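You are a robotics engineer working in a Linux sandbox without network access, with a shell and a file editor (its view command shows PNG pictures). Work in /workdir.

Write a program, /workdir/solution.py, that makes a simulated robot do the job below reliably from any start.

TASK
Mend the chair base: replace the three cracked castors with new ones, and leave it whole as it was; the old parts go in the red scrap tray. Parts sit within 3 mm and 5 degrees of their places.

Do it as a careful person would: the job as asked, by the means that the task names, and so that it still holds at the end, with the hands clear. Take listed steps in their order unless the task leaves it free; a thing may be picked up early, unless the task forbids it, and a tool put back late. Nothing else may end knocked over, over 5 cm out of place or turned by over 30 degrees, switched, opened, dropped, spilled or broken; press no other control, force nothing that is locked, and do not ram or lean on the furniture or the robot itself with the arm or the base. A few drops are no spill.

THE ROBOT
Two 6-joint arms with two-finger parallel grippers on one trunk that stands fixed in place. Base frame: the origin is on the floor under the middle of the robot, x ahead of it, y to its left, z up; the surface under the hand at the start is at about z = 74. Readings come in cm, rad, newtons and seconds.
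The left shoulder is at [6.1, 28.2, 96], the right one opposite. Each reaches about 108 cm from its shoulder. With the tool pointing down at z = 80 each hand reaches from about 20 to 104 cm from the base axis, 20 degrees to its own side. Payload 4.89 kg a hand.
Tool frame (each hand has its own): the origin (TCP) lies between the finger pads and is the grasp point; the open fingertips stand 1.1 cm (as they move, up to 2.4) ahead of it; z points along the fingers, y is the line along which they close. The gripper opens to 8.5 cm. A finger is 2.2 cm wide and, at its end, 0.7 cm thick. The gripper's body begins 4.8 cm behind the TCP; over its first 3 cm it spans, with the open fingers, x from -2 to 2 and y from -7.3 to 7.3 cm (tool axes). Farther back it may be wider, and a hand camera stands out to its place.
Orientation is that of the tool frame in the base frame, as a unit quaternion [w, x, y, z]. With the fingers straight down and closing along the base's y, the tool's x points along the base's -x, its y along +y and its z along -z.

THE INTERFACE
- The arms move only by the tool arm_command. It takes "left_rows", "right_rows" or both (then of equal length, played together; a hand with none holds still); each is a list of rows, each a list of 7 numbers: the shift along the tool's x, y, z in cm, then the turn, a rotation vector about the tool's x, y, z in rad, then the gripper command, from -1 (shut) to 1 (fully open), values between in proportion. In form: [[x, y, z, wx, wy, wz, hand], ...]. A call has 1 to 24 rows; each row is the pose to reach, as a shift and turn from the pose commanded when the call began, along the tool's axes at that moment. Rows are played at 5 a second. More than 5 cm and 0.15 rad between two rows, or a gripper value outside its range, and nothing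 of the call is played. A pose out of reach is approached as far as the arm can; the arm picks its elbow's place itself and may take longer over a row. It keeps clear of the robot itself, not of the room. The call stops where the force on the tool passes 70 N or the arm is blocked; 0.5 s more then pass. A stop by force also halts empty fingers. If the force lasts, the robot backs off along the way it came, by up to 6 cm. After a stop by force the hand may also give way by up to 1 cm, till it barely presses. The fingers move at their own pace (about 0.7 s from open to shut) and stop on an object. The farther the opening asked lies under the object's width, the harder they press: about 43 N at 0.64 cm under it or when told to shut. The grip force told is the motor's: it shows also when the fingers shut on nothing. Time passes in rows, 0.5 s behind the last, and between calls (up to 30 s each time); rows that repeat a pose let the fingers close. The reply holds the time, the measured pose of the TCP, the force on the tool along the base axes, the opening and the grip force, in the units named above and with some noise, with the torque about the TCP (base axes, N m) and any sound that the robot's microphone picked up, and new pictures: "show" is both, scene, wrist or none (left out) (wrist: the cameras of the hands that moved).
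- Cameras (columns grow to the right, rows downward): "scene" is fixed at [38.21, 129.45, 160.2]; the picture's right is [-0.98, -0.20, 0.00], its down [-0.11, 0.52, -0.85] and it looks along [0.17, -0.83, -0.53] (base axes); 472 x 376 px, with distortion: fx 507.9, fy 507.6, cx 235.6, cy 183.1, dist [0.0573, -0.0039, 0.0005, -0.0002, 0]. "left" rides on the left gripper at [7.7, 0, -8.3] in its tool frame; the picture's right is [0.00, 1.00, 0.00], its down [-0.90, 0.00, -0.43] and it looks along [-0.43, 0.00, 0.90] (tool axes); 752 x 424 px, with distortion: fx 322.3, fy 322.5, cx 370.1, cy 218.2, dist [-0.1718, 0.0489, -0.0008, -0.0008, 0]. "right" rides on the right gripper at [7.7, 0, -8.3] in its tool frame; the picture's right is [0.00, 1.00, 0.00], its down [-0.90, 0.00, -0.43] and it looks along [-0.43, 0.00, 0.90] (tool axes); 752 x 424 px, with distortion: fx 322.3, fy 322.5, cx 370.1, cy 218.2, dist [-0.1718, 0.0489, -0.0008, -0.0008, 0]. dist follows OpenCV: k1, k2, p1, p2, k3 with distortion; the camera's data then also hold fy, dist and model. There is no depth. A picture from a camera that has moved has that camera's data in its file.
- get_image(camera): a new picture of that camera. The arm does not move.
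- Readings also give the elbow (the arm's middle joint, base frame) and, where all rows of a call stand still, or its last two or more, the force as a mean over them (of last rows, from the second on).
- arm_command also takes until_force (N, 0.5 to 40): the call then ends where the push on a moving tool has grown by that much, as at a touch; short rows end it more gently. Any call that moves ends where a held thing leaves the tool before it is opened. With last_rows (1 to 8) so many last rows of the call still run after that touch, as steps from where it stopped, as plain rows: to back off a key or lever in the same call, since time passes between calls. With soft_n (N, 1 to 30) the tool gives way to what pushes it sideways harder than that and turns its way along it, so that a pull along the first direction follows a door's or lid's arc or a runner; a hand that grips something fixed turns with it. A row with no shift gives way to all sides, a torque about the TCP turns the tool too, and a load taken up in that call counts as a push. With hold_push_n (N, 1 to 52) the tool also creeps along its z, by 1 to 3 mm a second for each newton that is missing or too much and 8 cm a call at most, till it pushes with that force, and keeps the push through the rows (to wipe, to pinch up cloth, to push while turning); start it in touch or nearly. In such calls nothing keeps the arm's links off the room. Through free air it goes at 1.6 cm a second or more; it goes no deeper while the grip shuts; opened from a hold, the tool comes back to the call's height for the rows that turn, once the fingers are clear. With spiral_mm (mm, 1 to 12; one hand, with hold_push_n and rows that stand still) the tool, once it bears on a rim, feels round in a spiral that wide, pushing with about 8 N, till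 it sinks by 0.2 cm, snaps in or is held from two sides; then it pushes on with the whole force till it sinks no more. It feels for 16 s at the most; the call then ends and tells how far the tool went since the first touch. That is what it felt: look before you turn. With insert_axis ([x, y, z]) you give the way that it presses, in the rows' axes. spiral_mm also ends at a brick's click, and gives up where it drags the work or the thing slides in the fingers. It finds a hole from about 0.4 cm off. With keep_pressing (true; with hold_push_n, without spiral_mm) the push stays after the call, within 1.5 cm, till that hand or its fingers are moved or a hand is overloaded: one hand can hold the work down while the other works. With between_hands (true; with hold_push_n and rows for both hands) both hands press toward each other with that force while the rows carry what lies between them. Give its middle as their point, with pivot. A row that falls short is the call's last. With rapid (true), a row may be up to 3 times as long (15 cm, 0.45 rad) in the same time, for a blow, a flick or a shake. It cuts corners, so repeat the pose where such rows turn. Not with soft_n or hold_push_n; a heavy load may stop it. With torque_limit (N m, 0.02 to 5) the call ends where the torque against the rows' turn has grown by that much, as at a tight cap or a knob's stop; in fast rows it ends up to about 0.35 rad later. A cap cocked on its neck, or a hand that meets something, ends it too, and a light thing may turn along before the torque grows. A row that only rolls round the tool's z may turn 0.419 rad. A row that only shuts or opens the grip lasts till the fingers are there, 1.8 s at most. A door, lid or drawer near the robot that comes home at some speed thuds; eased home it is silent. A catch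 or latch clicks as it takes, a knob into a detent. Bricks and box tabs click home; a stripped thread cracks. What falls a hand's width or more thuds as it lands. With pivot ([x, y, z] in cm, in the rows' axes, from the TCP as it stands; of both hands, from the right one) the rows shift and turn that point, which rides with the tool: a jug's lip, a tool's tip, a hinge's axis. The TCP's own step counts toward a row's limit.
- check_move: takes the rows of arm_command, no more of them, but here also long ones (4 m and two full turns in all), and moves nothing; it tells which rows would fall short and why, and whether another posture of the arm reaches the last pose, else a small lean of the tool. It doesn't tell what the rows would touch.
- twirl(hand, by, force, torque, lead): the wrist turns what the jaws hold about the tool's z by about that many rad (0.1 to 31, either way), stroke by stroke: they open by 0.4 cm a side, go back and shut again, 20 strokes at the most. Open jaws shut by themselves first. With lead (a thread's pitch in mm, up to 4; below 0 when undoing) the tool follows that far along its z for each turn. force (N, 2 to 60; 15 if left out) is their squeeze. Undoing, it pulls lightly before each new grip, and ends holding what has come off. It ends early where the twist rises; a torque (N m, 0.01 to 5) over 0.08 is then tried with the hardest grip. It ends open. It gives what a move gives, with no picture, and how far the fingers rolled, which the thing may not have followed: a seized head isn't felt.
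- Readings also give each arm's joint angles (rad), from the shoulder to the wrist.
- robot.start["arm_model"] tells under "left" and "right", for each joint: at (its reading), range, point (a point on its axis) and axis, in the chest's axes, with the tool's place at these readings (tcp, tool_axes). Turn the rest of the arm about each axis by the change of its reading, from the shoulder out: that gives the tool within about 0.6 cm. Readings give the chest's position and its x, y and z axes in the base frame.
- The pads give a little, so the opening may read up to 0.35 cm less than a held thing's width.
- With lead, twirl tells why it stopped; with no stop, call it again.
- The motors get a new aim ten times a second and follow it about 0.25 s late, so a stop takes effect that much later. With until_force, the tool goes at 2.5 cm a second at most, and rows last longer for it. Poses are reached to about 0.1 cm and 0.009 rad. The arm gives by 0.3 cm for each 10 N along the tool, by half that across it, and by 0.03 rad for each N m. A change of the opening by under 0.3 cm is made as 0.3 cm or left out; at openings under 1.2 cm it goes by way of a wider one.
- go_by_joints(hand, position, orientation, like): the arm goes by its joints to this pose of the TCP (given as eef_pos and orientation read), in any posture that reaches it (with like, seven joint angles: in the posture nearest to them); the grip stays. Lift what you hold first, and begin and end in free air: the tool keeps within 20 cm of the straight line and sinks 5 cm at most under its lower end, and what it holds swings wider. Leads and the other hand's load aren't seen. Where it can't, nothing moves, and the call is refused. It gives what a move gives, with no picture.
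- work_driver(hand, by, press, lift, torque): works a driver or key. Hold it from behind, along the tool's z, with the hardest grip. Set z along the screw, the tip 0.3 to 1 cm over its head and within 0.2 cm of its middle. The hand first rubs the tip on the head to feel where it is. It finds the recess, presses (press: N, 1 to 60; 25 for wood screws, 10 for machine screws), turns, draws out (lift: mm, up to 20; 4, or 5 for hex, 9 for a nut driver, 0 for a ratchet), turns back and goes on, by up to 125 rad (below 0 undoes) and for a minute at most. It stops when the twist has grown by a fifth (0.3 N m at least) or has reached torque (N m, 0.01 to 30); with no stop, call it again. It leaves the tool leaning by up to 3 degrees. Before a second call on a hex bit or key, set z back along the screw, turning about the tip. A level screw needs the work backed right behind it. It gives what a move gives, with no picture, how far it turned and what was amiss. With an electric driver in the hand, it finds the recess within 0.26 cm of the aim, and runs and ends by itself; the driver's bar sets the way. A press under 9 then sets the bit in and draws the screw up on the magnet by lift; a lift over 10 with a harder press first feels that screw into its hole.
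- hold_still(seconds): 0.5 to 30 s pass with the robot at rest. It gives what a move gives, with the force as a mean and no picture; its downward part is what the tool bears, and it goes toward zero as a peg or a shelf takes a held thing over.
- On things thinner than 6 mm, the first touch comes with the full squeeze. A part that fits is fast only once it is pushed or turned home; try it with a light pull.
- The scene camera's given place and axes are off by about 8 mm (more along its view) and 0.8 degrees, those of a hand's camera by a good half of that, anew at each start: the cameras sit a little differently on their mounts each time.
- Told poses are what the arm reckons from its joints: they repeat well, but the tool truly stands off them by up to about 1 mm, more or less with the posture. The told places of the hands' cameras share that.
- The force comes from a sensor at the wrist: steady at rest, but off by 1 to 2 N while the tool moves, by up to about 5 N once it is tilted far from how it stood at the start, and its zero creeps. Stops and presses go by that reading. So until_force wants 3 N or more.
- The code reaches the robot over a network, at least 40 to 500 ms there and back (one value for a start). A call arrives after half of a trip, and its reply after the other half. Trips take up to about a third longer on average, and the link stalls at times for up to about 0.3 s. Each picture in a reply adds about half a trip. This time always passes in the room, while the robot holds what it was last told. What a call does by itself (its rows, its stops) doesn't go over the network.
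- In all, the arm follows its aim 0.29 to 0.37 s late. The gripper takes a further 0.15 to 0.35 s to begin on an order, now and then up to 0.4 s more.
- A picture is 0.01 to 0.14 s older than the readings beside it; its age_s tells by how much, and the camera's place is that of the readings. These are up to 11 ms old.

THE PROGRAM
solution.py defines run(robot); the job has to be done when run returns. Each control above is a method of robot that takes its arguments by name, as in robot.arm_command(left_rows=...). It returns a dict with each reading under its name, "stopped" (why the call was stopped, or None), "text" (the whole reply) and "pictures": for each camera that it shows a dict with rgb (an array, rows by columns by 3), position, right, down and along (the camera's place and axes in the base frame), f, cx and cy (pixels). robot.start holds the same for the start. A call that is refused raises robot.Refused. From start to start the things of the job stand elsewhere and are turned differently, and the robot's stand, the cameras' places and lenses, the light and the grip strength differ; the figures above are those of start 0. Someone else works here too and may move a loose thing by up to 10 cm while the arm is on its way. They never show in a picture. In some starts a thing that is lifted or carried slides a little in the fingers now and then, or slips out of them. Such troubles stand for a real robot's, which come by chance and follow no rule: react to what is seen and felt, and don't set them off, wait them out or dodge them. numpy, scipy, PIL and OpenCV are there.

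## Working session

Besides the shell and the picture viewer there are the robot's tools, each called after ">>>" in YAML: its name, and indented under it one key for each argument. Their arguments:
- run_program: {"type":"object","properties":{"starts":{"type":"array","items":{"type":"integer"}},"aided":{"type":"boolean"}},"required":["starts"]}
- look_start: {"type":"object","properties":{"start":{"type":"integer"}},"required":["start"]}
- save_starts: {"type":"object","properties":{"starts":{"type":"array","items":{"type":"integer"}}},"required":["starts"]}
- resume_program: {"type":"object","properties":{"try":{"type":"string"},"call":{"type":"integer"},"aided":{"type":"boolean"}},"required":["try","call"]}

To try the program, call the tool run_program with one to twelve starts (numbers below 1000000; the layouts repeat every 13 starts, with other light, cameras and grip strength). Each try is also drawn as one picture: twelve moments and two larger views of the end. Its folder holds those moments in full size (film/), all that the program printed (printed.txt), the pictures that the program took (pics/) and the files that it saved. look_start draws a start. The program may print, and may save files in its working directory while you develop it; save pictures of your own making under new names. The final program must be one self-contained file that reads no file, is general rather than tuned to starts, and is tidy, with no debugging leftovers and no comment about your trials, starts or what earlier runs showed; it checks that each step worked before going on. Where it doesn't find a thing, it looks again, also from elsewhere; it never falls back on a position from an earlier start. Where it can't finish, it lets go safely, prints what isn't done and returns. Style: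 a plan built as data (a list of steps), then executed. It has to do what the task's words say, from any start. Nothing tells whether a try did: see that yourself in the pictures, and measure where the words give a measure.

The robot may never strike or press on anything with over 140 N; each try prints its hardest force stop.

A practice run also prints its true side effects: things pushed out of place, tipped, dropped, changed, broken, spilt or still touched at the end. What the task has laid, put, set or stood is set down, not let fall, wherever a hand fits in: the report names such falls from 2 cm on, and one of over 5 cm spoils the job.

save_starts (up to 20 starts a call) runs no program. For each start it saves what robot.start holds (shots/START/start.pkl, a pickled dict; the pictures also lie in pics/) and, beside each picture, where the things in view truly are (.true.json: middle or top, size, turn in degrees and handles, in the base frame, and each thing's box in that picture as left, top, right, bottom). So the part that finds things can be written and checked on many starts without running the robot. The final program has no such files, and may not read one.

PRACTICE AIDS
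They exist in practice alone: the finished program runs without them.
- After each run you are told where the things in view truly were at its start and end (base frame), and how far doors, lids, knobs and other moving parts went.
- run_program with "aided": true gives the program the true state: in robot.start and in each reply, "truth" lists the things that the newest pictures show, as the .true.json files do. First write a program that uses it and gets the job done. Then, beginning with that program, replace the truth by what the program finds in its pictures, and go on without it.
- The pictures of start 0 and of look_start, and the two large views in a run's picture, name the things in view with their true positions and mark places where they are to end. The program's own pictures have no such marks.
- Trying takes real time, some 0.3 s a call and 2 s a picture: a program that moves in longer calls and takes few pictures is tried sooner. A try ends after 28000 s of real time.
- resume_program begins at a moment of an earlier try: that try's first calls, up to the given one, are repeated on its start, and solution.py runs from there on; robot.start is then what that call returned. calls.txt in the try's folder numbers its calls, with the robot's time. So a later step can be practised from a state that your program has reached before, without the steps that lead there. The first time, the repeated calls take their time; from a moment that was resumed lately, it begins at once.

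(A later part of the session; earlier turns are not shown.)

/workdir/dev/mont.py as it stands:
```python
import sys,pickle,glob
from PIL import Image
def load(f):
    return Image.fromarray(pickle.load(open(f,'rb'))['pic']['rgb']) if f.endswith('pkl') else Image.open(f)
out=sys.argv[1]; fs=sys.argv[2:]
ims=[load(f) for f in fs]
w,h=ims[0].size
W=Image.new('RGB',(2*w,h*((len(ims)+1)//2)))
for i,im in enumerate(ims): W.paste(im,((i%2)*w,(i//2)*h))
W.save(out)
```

View /workdir/a.png

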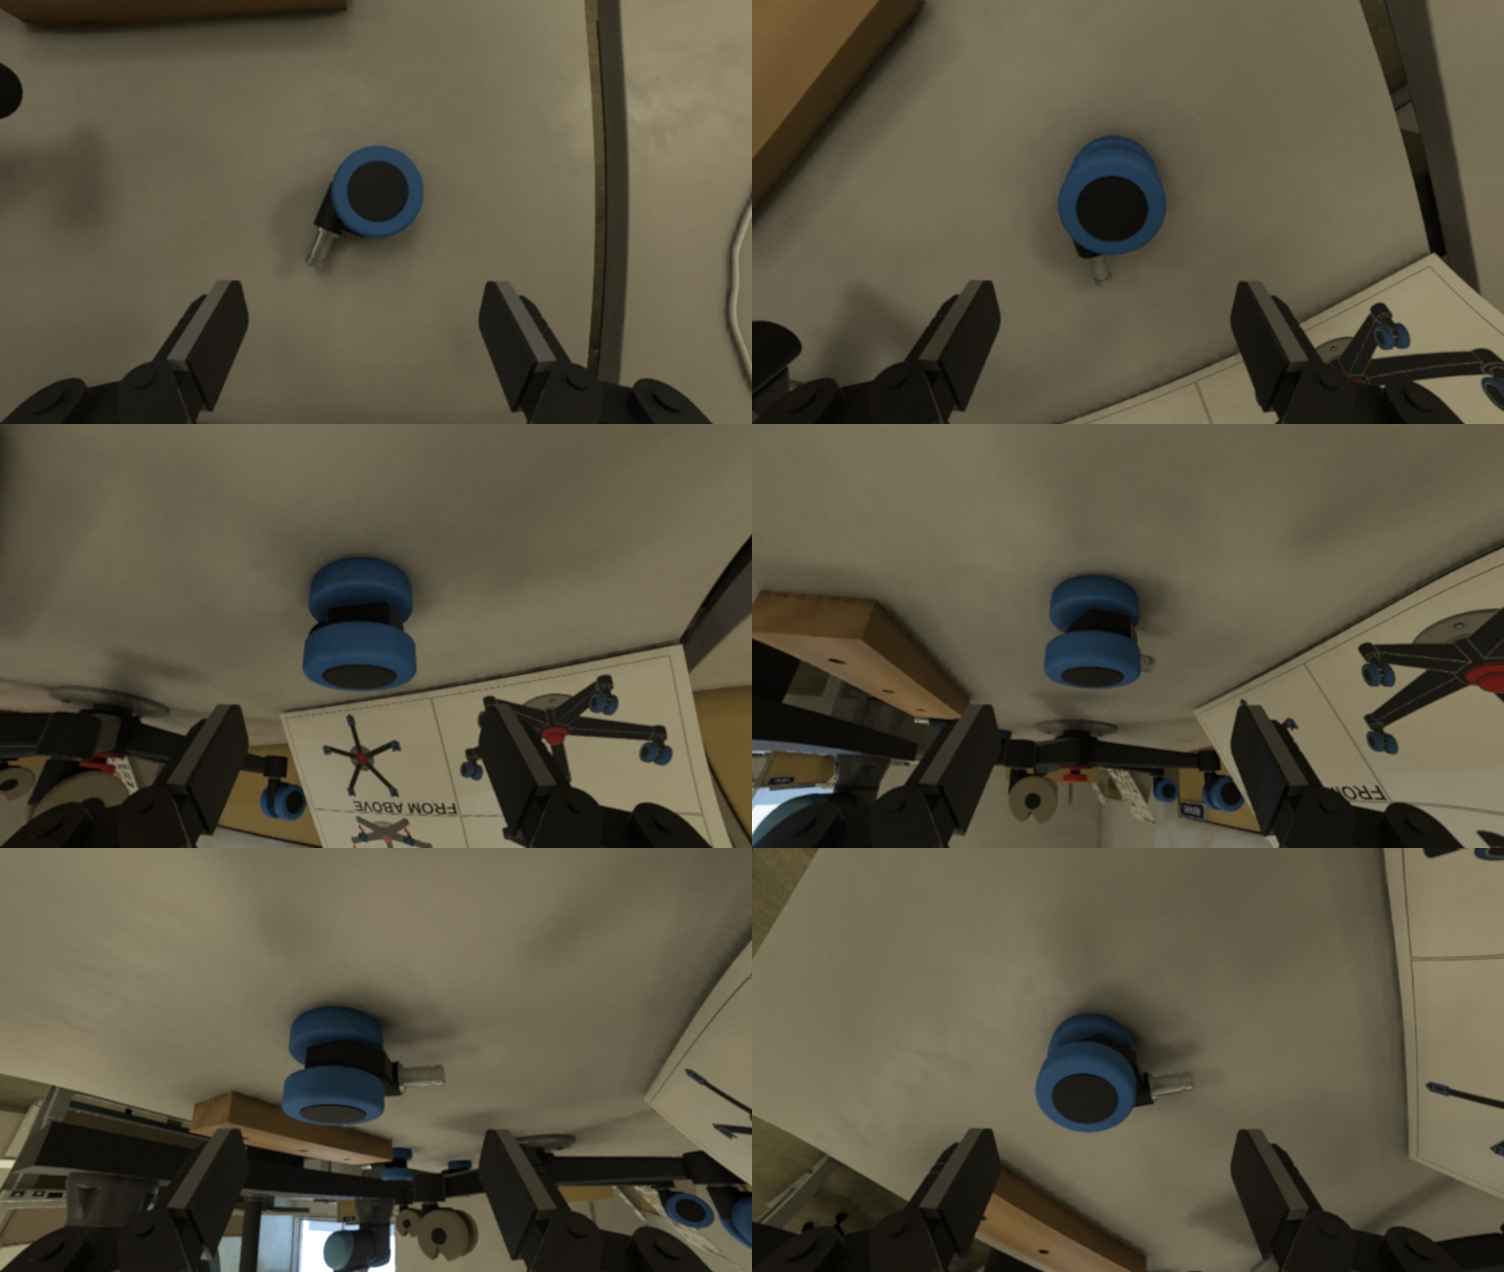

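View /workdir/b.png

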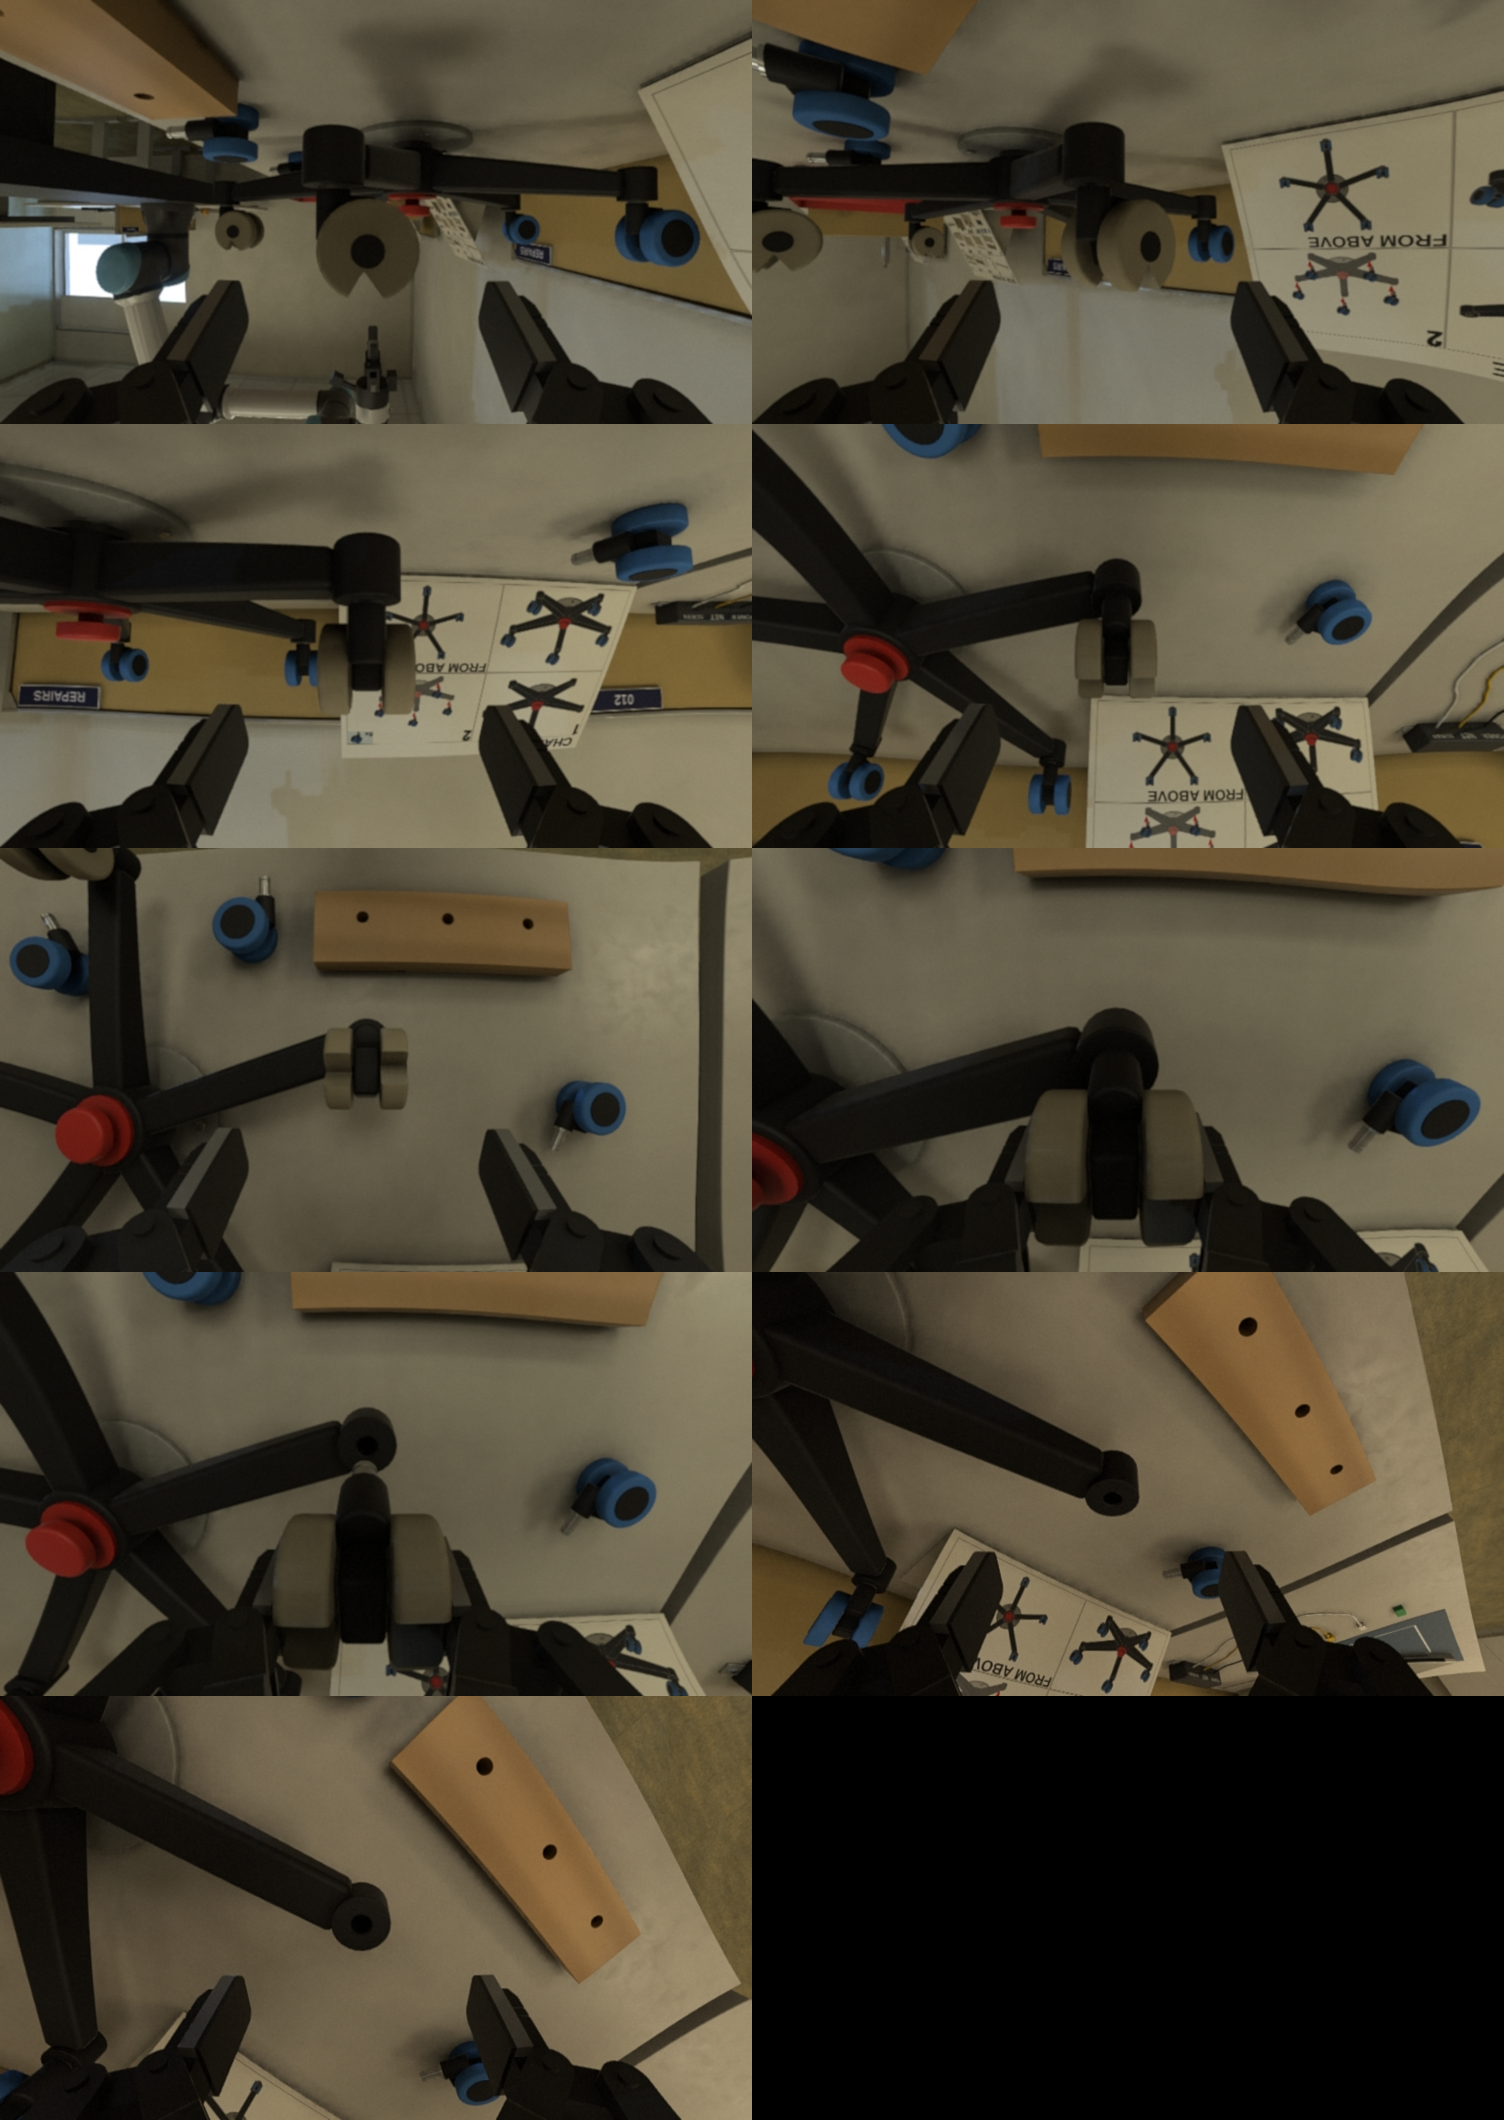

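```bash
cd /workdir; cat > dev/zoom.py <<'E'
import pickle,glob,numpy as np,cv2
def crop(n,x0,y0,w,h,z,gam=.55):
    im=pickle.load(open(glob.glob(f'runs/002_start0/snap_{n:03d}*')[0],'rb'))['pic']['rgb']
    c=cv2.resize(im[y0:y0+h,x0:x0+w],None,fx=z,fy=z,interpolation=cv2.INTER_CUBIC)
    c=(255*np.clip(c/170,0,1)**gam).astype(np.uint8)
    return c
a=np.hstack([crop(0,285,130,150,150,4),crop(4,280,140,180,150,4)[:,:720],crop(6,290,115,150,200,3)])
b=np.hstack([crop(8,0,60,440,240,2.5),crop(17,260,130,160,150,4)])
W=np.zeros((1200,max(a.shape[1],b.shape[1]),3),np.uint8); W[:600,:a.shape[1]]=a; W[600:,:b.shape[1]]=b
cv2.imwrite('a.png',W[...,::-1])
E
python3 dev/zoom.py; python3 dev/mont.py b.png runs/002_start0/film/0[1-4]*
```

```text
(no output)
```

View /workdir/a.png

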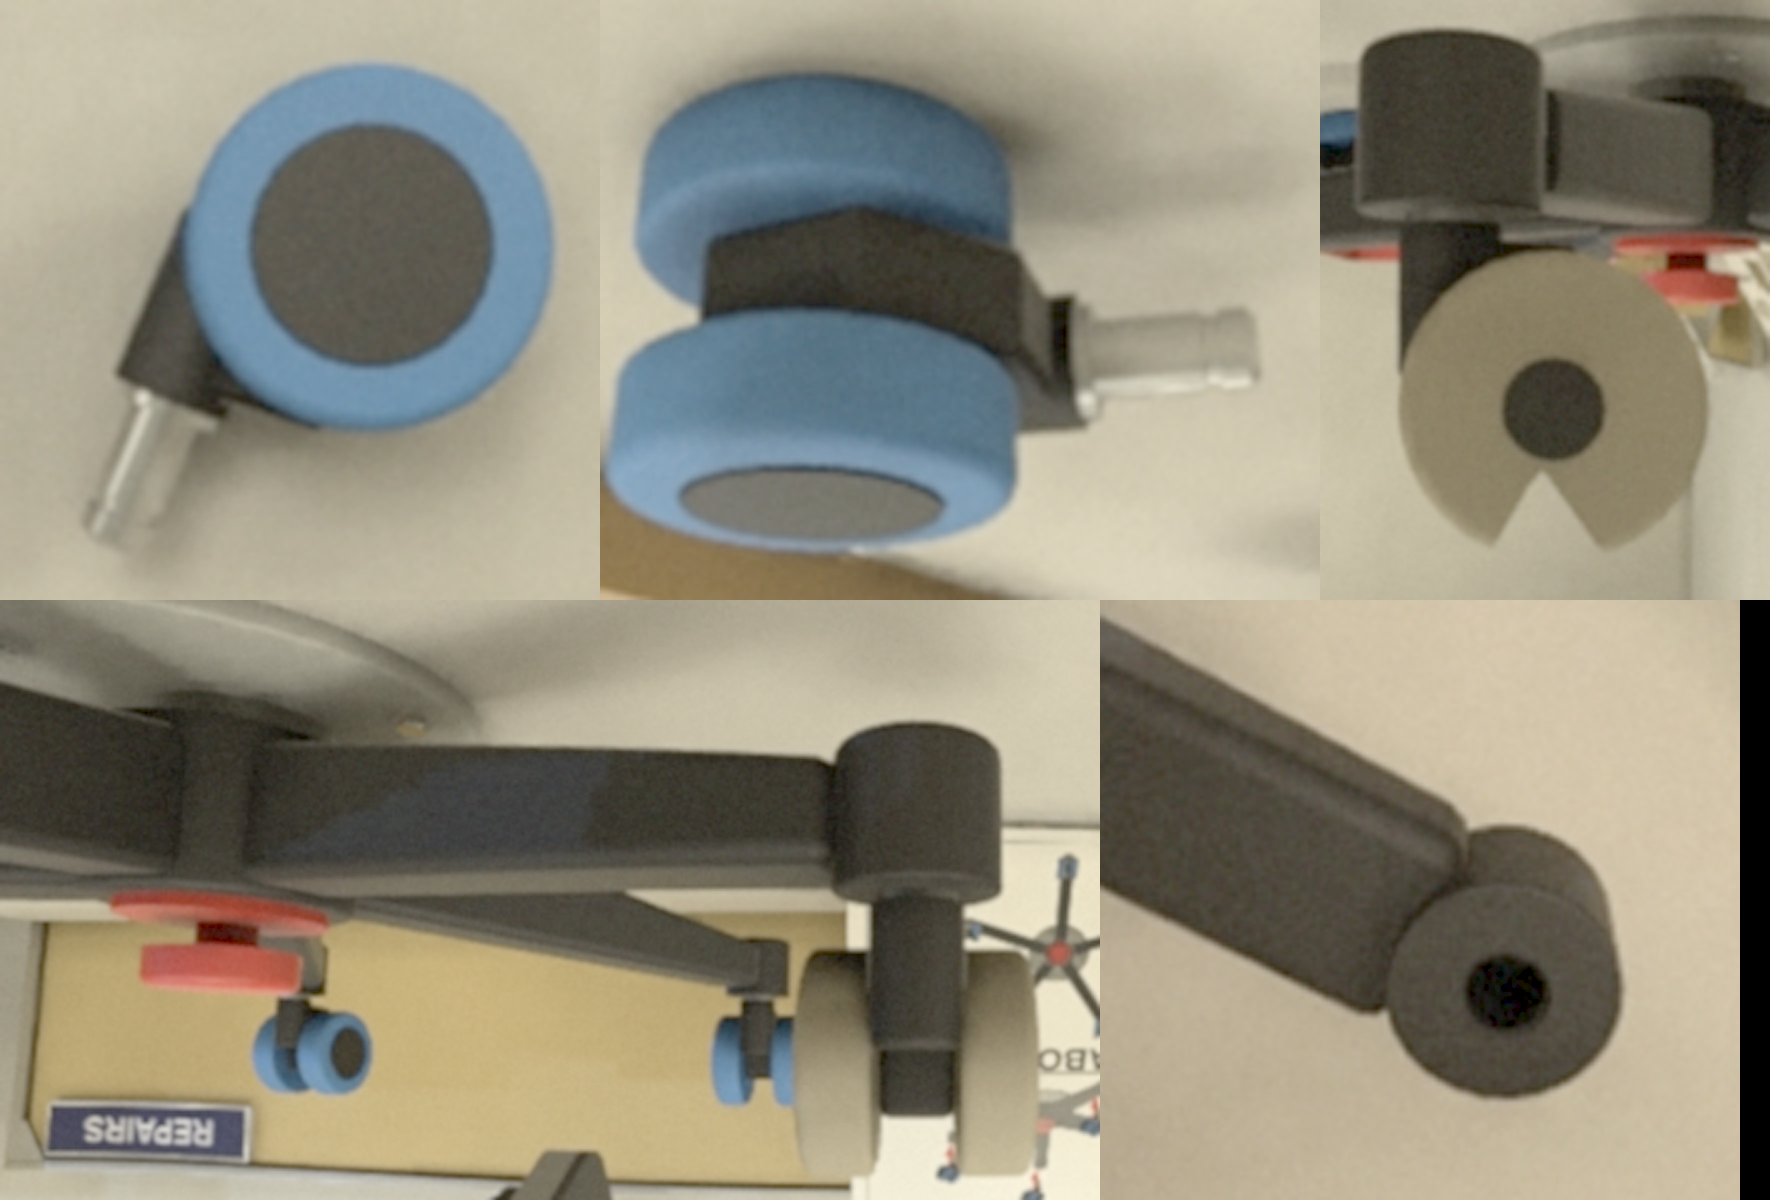

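View /workdir/runs/002_start0/film.png

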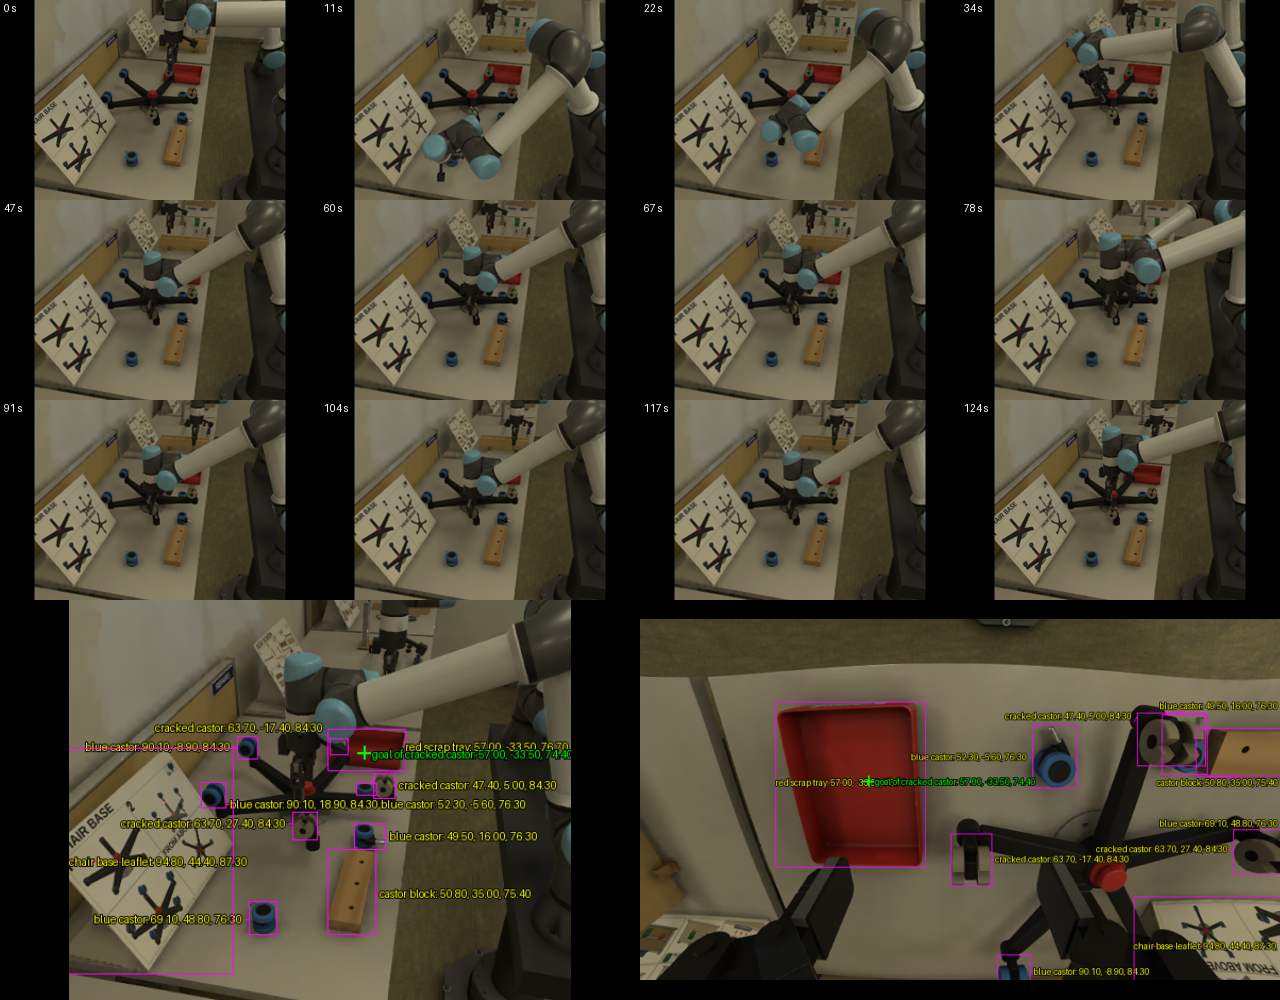

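```bash
cd /workdir; cat > dev/meas.py <<'E'
import numpy as np, cv2, pickle, glob, sys
from scipy.spatial.transform import Rotation as Rot
from scipy.optimize import least_squares
from scipy.ndimage import map_coordinates
F=322.; W,H=900,500
def rv(w): return Rot.from_rotvec(w).as_matrix()
class Shot:
    def __init__(s,pic,hand):
        K=np.array([[pic['f'],0,pic['cx']],[0,pic['fy'],pic['cy']],[0,0,1]])
        N=np.array([[F,0,W/2],[0,F,H/2],[0,0,1]])
        mx,my=cv2.initUndistortRectifyMap(K,np.array(pic['dist'],float),None,N,(W,H),cv2.CV_32FC1)
        s.raw=cv2.remap(pic['rgb'].astype(np.float32),mx,my,cv2.INTER_CUBIC,borderMode=cv2.BORDER_REPLICATE)
        s.valid=(mx>2)&(my>2)&(mx<749)&(my<421)
        im=s.raw/np.array([120,110,88.],np.float32)
        im=cv2.GaussianBlur(im,(0,0),.7)
        r,g,b=im[...,0],im[...,1],im[...,2]
        s.ch=dict(blue=b-r,red=r-g,dark=-im.max(2),grey=-b,wood=r-b)
        s.C=np.array(pic['position']); s.R=Rot.from_matrix(np.array([pic['right'],pic['down'],pic['along']]).T).as_matrix(); s.hand=hand
    def proj(s,X,m):
        Y=(X-s.C-s.R@m[:3])@(s.R@rv(m[3:]))
        return Y[:,:2]/np.maximum(Y[:,2:],.5)*F+[W/2,H/2],Y[:,2]
def rev(prof,axis,c=(0,0,0),n=48):
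    a=np.arange(n)*2*np.pi/n
    P=np.vstack([np.c_[r*np.cos(a),r*np.sin(a),np.full(n,h)] for r,h in prof])
    if axis=='y': P=P[:,[0,2,1]]
    return P+c
def rcyl(r,h0,h1,e):
    k=e*(1-.707)
    return [(r-e,h0),(r-k,h0+k),(r,h0+e),(r,h1-e),(r-k,h1-k),(r-e,h1)]
def castor(p,old=False):
    parts=[]
    for sg in(-1,1):
        w=rev(rcyl(p['wr'],p['w0'],p['w1'],p['we'] if not old else .1),'y')*[1,sg,1]
        parts.append((w,'none' if old else 'blue',sg*1.6))
        parts.append((rev([(p['ocap'] if old else p['cap'],2.34)],'y')*[1,sg,1],'dark',sg*2.35))
    parts.append((rev([(.55,-5.5),(.55,-3.2)],'z',(-p['off'],0,0)),'none',0))
    parts.append((rev([(p['br'],p['b0']),(p['br'],-.6)],'z',(-p['off'],0,0)),'dark',0))
    hood=[(-2,p['hz']),(p['hx'],p['hz']),(p['hx2'],p['hz2']),(.8,.9),(-1.,.9),(-2,-.6)]
    parts.append((np.array([(x,y,z) for x,z in hood for y in(-.7,.7)]),'dark',0))
    return parts
def base(p):
    parts=[]
    for k in range(5):
        R=rv([0,0,np.pi+k*2*np.pi/5])
        pts=[]
        e=.35
        for x,w,z0,z1 in((3,p['lw0'],p['lb0'],p['lt0']),(p['R']-1.6,p['lw1'],p['lb1'],p['lt1'])):
            pts+=[(x,sg*y,z) for y,z in rcyl(w,z0,z1,e) for sg in(-1,1)]
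        parts.append((np.array(pts)@R.T,'dark',0))
        parts.append((rev(rcyl(p['sr'],p['s0'],p['s1'],.1),'z',(p['R'],0,0))@R.T,'dark',0))
    parts.append((rev([(3.6,4),(3.6,8.5)],'z'),'dark',0))
    parts.append((rev(rcyl(p['ar'],p['a0'],p['a1'],.1),'z'),'red',0))
    parts.append((rev(rcyl(p['kr'],p['k0'],p['k1'],.15),'z'),'red',0))
    return parts
def lying(yaw,flip):
    s=np.array([np.cos(yaw),np.sin(yaw),0]); y=np.array([0,0,flip]); z=-s
    return np.array([np.cross(y,z),y,z]).T
def scene(p):
    out=[]
    for i,fl in enumerate((1,1,1)):
        out.append((castor(p),np.array([p[f'x{i}'],p[f'y{i}'],76.35]),lying(p[f'a{i}_'],fl)))
    hub=np.array([p['bx'],p['by'],74.]); R=rv([0,0,p['byaw']])
    out.append((base(p),hub,R))
    for k in range(5):
        a=np.pi+k*2*np.pi/5
        out.append((castor(p,k in(0,1,4)),hub+R@[p['R']*np.cos(a)+p['off'],p['R']*np.sin(a),11.8],R))
    return [(V@R.T+c,col,sl,c,R,bi) for bi,(parts,c,R) in enumerate(out) for V,col,sl in parts]
def mount(p,h): return np.array([p[h+str(i)] for i in range(6)])
def match(shot,p,rng,draw=None):
    parts=scene(p); m=mount(p,shot.hand)
    order=sorted(range(len(parts)),key=lambda i:(parts[i][5],-abs(((shot.C-parts[i][3])@parts[i][4])[1]-parts[i][2])))
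    lab=np.full((H,W),255,np.uint8); hulls={}
    for rank,i in enumerate(order):
        uv,z=shot.proj(parts[i][0],m)
        if z.min()<1: continue
        h=cv2.convexHull(uv.astype(np.float32),returnPoints=False)[:,0]
        cv2.fillConvexPoly(lab,np.round(uv[h]*16).astype(np.int32),rank,shift=4); hulls[rank]=(uv,h)
    lab[~shot.valid]=254
    for sg in(-1,1):
        cv2.fillPoly(lab,[np.array([(450+sg*x,y) for x,y in((100,300),(180,300),(450,440),(450,500),(130,500))],np.int32)],254)
    cols=np.array([parts[i][1] for i in order]+['bg']*(256-len(order)))
    res=[]
    for rank,(uv,h) in hulls.items():
        i=order[rank]; col=parts[i][1]
        h2=np.roll(h,-1); d=uv[h2]-uv[h]; L=np.linalg.norm(d,axis=1); cum=np.r_[0,np.cumsum(L)]
        s=np.arange(0,cum[-1],3.); k=np.searchsorted(cum,s,'right')-1; t=(s-cum[k])/L[k]
        P=uv[h[k]]+d[k]*t[:,None]; n=np.c_[d[k,1],-d[k,0]]/L[k,None]
        def at(o):
            q=np.round(P+o*n).astype(int); return lab[q[:,1].clip(0,H-1),q[:,0].clip(0,W-1)]
        ok=(at(-2)==rank)&(P>8).all(1)&(P<[W-8,H-8]).all(1)
        for o in (2,4):
            l=at(o); ok&=((l<rank)|(l==255))&(cols[l]!=col)
        if draw is not None:
            for q in P[ok]: cv2.circle(draw,tuple(np.round(((q+.5)*2-.5)*16).astype(int)),10,(0,255,0),-1,cv2.LINE_AA,4)
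        if col=='none' or not ok.any(): continue
        P,n,k,t=P[ok],n[ok],k[ok],t[ok]
        o=np.arange(-rng-1,rng+1.01,.5)
        Q=P[:,None]+n[:,None]*o[None,:,None]
        v=map_coordinates(shot.ch[col],[Q[...,1],Q[...,0]],order=1,mode='nearest')
        g=v[:,:-4]-v[:,4:]; j=g[:,1:-1].argmax(1)+1; r=np.arange(len(j))
        a,b,c=g[r,j-1],g[r,j],g[r,j+1]
        ok=(b>.12)&(b>=a)&(b>=c)
        off=o[j+2]+.25*(a-c)/np.minimum(a-2*b+c,-1e-6)
        res.append((i,h[k][ok],h2[k][ok],(P+n*off[:,None])[ok]))
    return res
def resid(p,shots,ms):
    parts=scene(p); out=[]
    for s,mm in zip(shots,ms):
        m=mount(p,s.hand)
        for i,a,b,Q in mm:
            if len(a)==0: continue
            uv,_=s.proj(parts[i][0][np.r_[a,b]],m); A,B=uv[:len(a)],uv[len(a):]; d=B-A
            out.append(((Q-A)[:,0]*d[:,1]-(Q-A)[:,1]*d[:,0])/np.linalg.norm(d,axis=1))
    return np.concatenate(out)
def fit(p,shots,free,rngs):
    for rng in rngs:
        ms=[match(s,p,rng) for s in shots]
        x0=np.array([p[k] for k in free])
        f=lambda x:np.r_[resid({**p,**dict(zip(free,x))},shots,ms),(x-x0)*3]
        r=least_squares(f,x0,loss='cauchy',f_scale=max(.4,rng/6),max_nfev=6,x_scale='jac')
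        p.update(zip(free,r.x)); print(rng,len(r.fun),np.median(abs(r.fun)))
    print({k:round(float(p[k]),4) for k in free})
p=dict(wr=2.5,w0=.85,w1=2.3,we=.3,cap=1.62,ocap=.8,off=2.,br=.9,b0=-3.2,hz=-2.7,hx=.8,hx2=2.2,hz2=-1,R=23.6,lw0=2.1,lb0=4.5,lt0=8.4,lw1=1.4,lb1=6,lt1=8.4,sr=1.65,s0=5.5,s1=8.5,ar=2.8,a0=8.5,a1=9,kr=2,k0=10,k1=11,
 x0=68.0,y0=49.9,a0_=np.radians(-36),x1=51,y1=15.6,a1_=np.radians(172),x2=53.8,y2=-5.3,a2_=np.radians(-162),bx=69.2,by=5,byaw=0)
for h in('left','right'):
    for i in range(6): p[h+str(i)]=0.
def show(shots,p,out):
    ims=[]
    for s in shots:
        im=cv2.resize((255*np.clip(s.raw/170,0,1)**.6).astype(np.uint8),None,fx=2,fy=2,interpolation=cv2.INTER_CUBIC); match(s,p,3,im); ims.append(im[250:750,300:1200])
    cv2.imwrite(out,np.vstack([np.hstack(ims[i:i+2]) for i in range(0,len(ims),2)])[...,::-1])
if __name__=='__main__':
    shots=[]
    for n in (0,1,2,3,4,5,6,7,8,9,10,11,19):
        d=pickle.load(open(glob.glob(f'runs/002_start0/snap_{n:03d}*')[0],'rb')); shots.append(Shot(d['pic'],d['cam']))
    shots.append(Shot(pickle.load(open('shots/0/start.pkl','rb'))['pictures']['left'],'left'))
    poses=[f'left{i}' for i in range(6)]+'x0 y0 x1 y1 x2 y2 bx by byaw'.split()
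    fit(p,shots,poses,(14,10,6))
    fit(p,shots,poses+'wr w0 w1 we cap ocap off br b0 hz hx hx2 hz2 R lw0 lb0 lt0 lw1 lb1 lt1 sr s0 s1 ar a0 a1 kr k0 k1'.split(),(8,5,3,2))
    pickle.dump(p,open('dev/p.pkl','wb'))
    show([shots[i] for i in (0,4,6,8,9,10)],p,'a.png')
E
time python3 dev/meas.py
```

```text
14 7097 2.2259356420714536
10 7115 1.4556834794091564
6 6194 0.9447227796727232
{'left0': 0.1705, 'left1': -0.1277, 'left2': 0.532, 'left3': -0.0034, 'left4': 0.0053, 'left5': -0.0032, 'x0': 67.6455, 'y0': 49.5073, 'x1': 50.7641, 'y1': 15.8169, 'x2': 53.423, 'y2': -5.2424, 'bx': 68.9769, 'by': 4.9808, 'byaw': -0.0055}
8 6501 0.6076437733646064
5 7220 0.40772733112549486
3 7096 0.35017279572356197
2 6859 0.32487381343653127
{'left0': 0.107, 'left1': -0.147, 'left2': 0.6248, 'left3': -0.004, 'left4': 0.0087, 'left5': -0.003, 'x0': 67.6458, 'y0': 49.5063, 'x1': 50.8426, 'y1': 15.8959, 'x2': 53.5036, 'y2': -4.9994, 'bx': 69.1184, 'by': 4.9616, 'byaw': -0.0005, 'wr': 2.4753, 'w0': 0.7375, 'w1': 2.359, 'we': 0.3435, 'cap': 1.6233, 'ocap': 0.8049, 'off': 1.9672, 'br': 0.8796, 'b0': -3.027, 'hz': -2.6933, 'hx': 1.8604, 'hx2': 2.3932, 'hz2': -1.0416, 'R': 23.588, 'lw0': 1.5454, 'lb0': 2.4771, 'lt0': 6.6655, 'lw1': 1.5375, 'lb1': 5.8778, 'lt1': 8.0211, 'sr': 1.639, 's0': 5.5684, 's1': 8.4738, 'ar': 2.5779, 'a0': 8.6081, 'a1': 8.7687, 'kr': 1.8833, 'k0': 9.7657, 'k1': 11.3906}
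real	0m26.554s
user	0m29.037s
sys	0m0.558s
```

View /workdir/a.png

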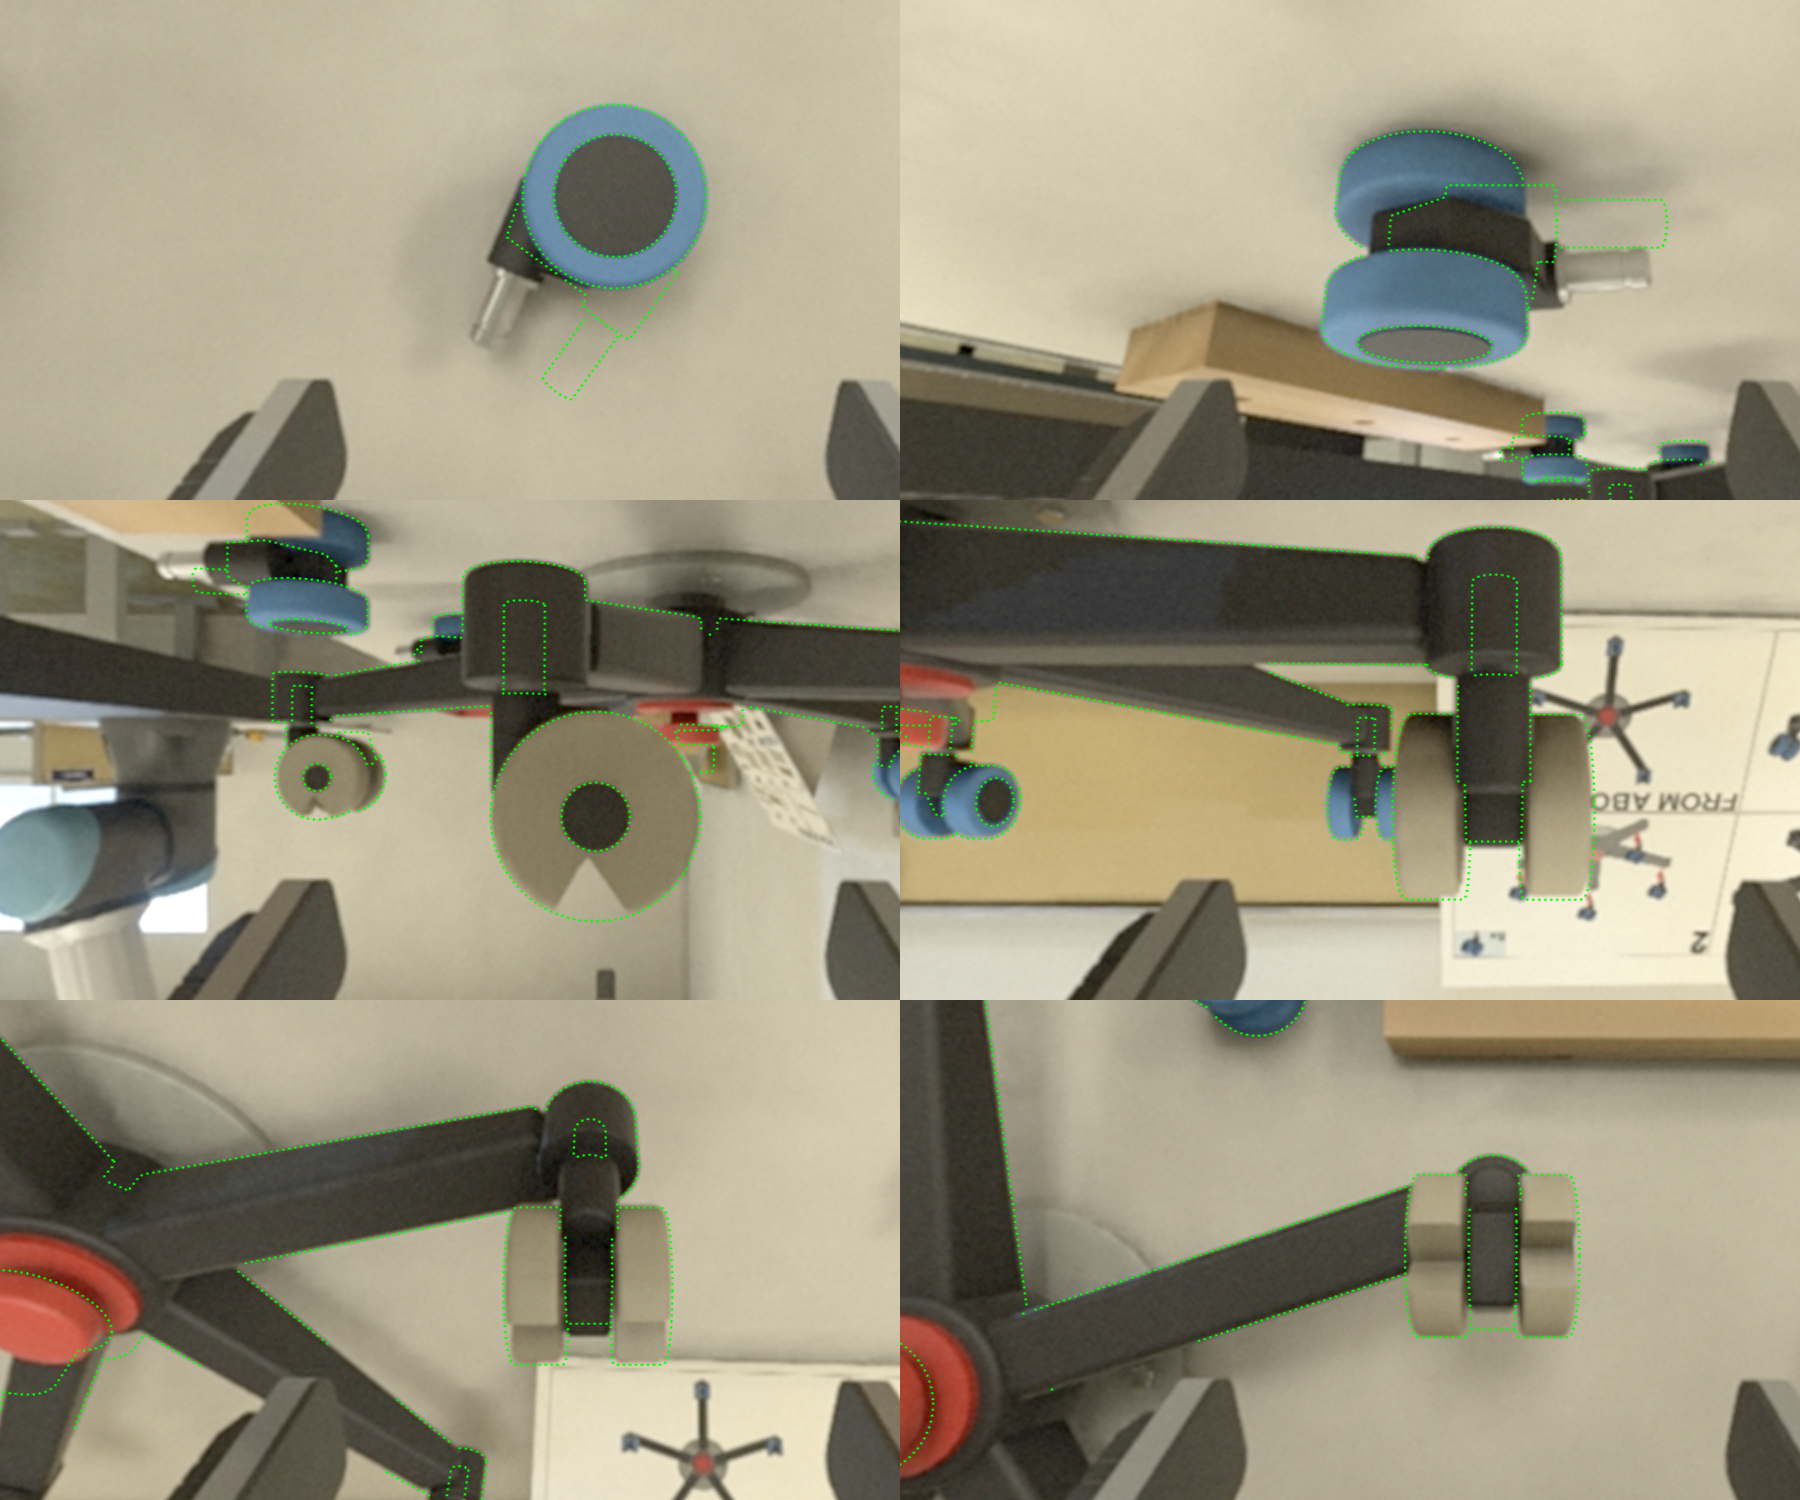

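```bash
cd /workdir; python3 - <<'E'
s=open('dev/meas.py').read()
s=s.replace("enumerate((1,1,1))","enumerate((-1,-1,-1))").replace("rev([(3.6,4),(3.6,8.5)],'z')","rev([(3.4,2.4),(3.4,6.9)],'z')")
s=s.replace("for h in('left','right'):\n    for i in range(6): p[h+str(i)]=0.","""for h in('left','right'):
    for i in range(6): p[h+str(i)]=0.
p.update({'left0': 0.107, 'left1': -0.147, 'left2': 0.6248, 'left3': -0.004, 'left4': 0.0087, 'left5': -0.003, 'x0': 67.6458, 'y0': 49.5063, 'x1': 50.8426, 'y1': 15.8959, 'x2': 53.5036, 'y2': -4.9994, 'bx': 69.1184, 'by': 4.9616,'lw0': 1.5454, 'lb0': 2.4771, 'lt0': 6.6655, 'lw1': 1.5375, 'lb1': 5.8778, 'lt1': 8.0211,'a0':7,'a1':7.4,'k0':8.5,'k1':9.6,'hx3':1.,'hz3':.9,'le':.35})""")
s=s.replace("(.8,.9),(-1.,.9)","(p['hx3'],p['hz3']),(-1.,p['hz3'])").replace("e=.35\n","e=p['le']\n").replace("k0 k1'.split()","k0 k1 hx3 hz3 le a0_ a1_ a2_'.split()").replace("fit(p,shots,poses,(14,10,6))","").replace("(8,5,3,2)","(8,6,4,3,2)")
open('dev/meas.py','w').write(s)
E
time python3 dev/meas.py
```

```text
8 8213 0.4838168165251232
6 8119 0.42015448376408576
4 7909 0.35764221024346626
3 8003 0.3468775958893304
2 7829 0.3231391661155461
{'left0': 0.1054, 'left1': -0.1453, 'left2': 0.6205, 'left3': -0.0041, 'left4': 0.0085, 'left5': -0.0032, 'x0': 67.6453, 'y0': 49.5024, 'x1': 50.8452, 'y1': 15.8806, 'x2': 53.5077, 'y2': -5.0095, 'bx': 69.125, 'by': 4.956, 'byaw': -0.0004, 'wr': 2.4782, 'w0': 0.7294, 'w1': 2.3726, 'we': 0.3676, 'cap': 1.6215, 'ocap': 0.8045, 'off': 1.9495, 'br': 0.8826, 'b0': -3.0217, 'hz': -2.6657, 'hx': 0.1056, 'hx2': 1.9284, 'hz2': -1.5228, 'R': 23.5885, 'lw0': 1.5664, 'lb0': 2.4626, 'lt0': 6.7056, 'lw1': 1.5555, 'lb1': 5.8558, 'lt1': 8.0362, 'sr': 1.641, 's0': 5.5725, 's1': 8.4779, 'ar': 3.0157, 'a0': 7.1623, 'a1': 7.6135, 'kr':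 2.1551, 'k0': 8.5474, 'k1': 9.7198, 'hx3': 1.3975, 'hz3': 1.0324, 'le': 0.4303, 'a0_': -0.3871, 'a1_': 3.2368, 'a2_': -2.5429}
real	0m23.142s
user	0m24.996s
sys	0m0.338s
```

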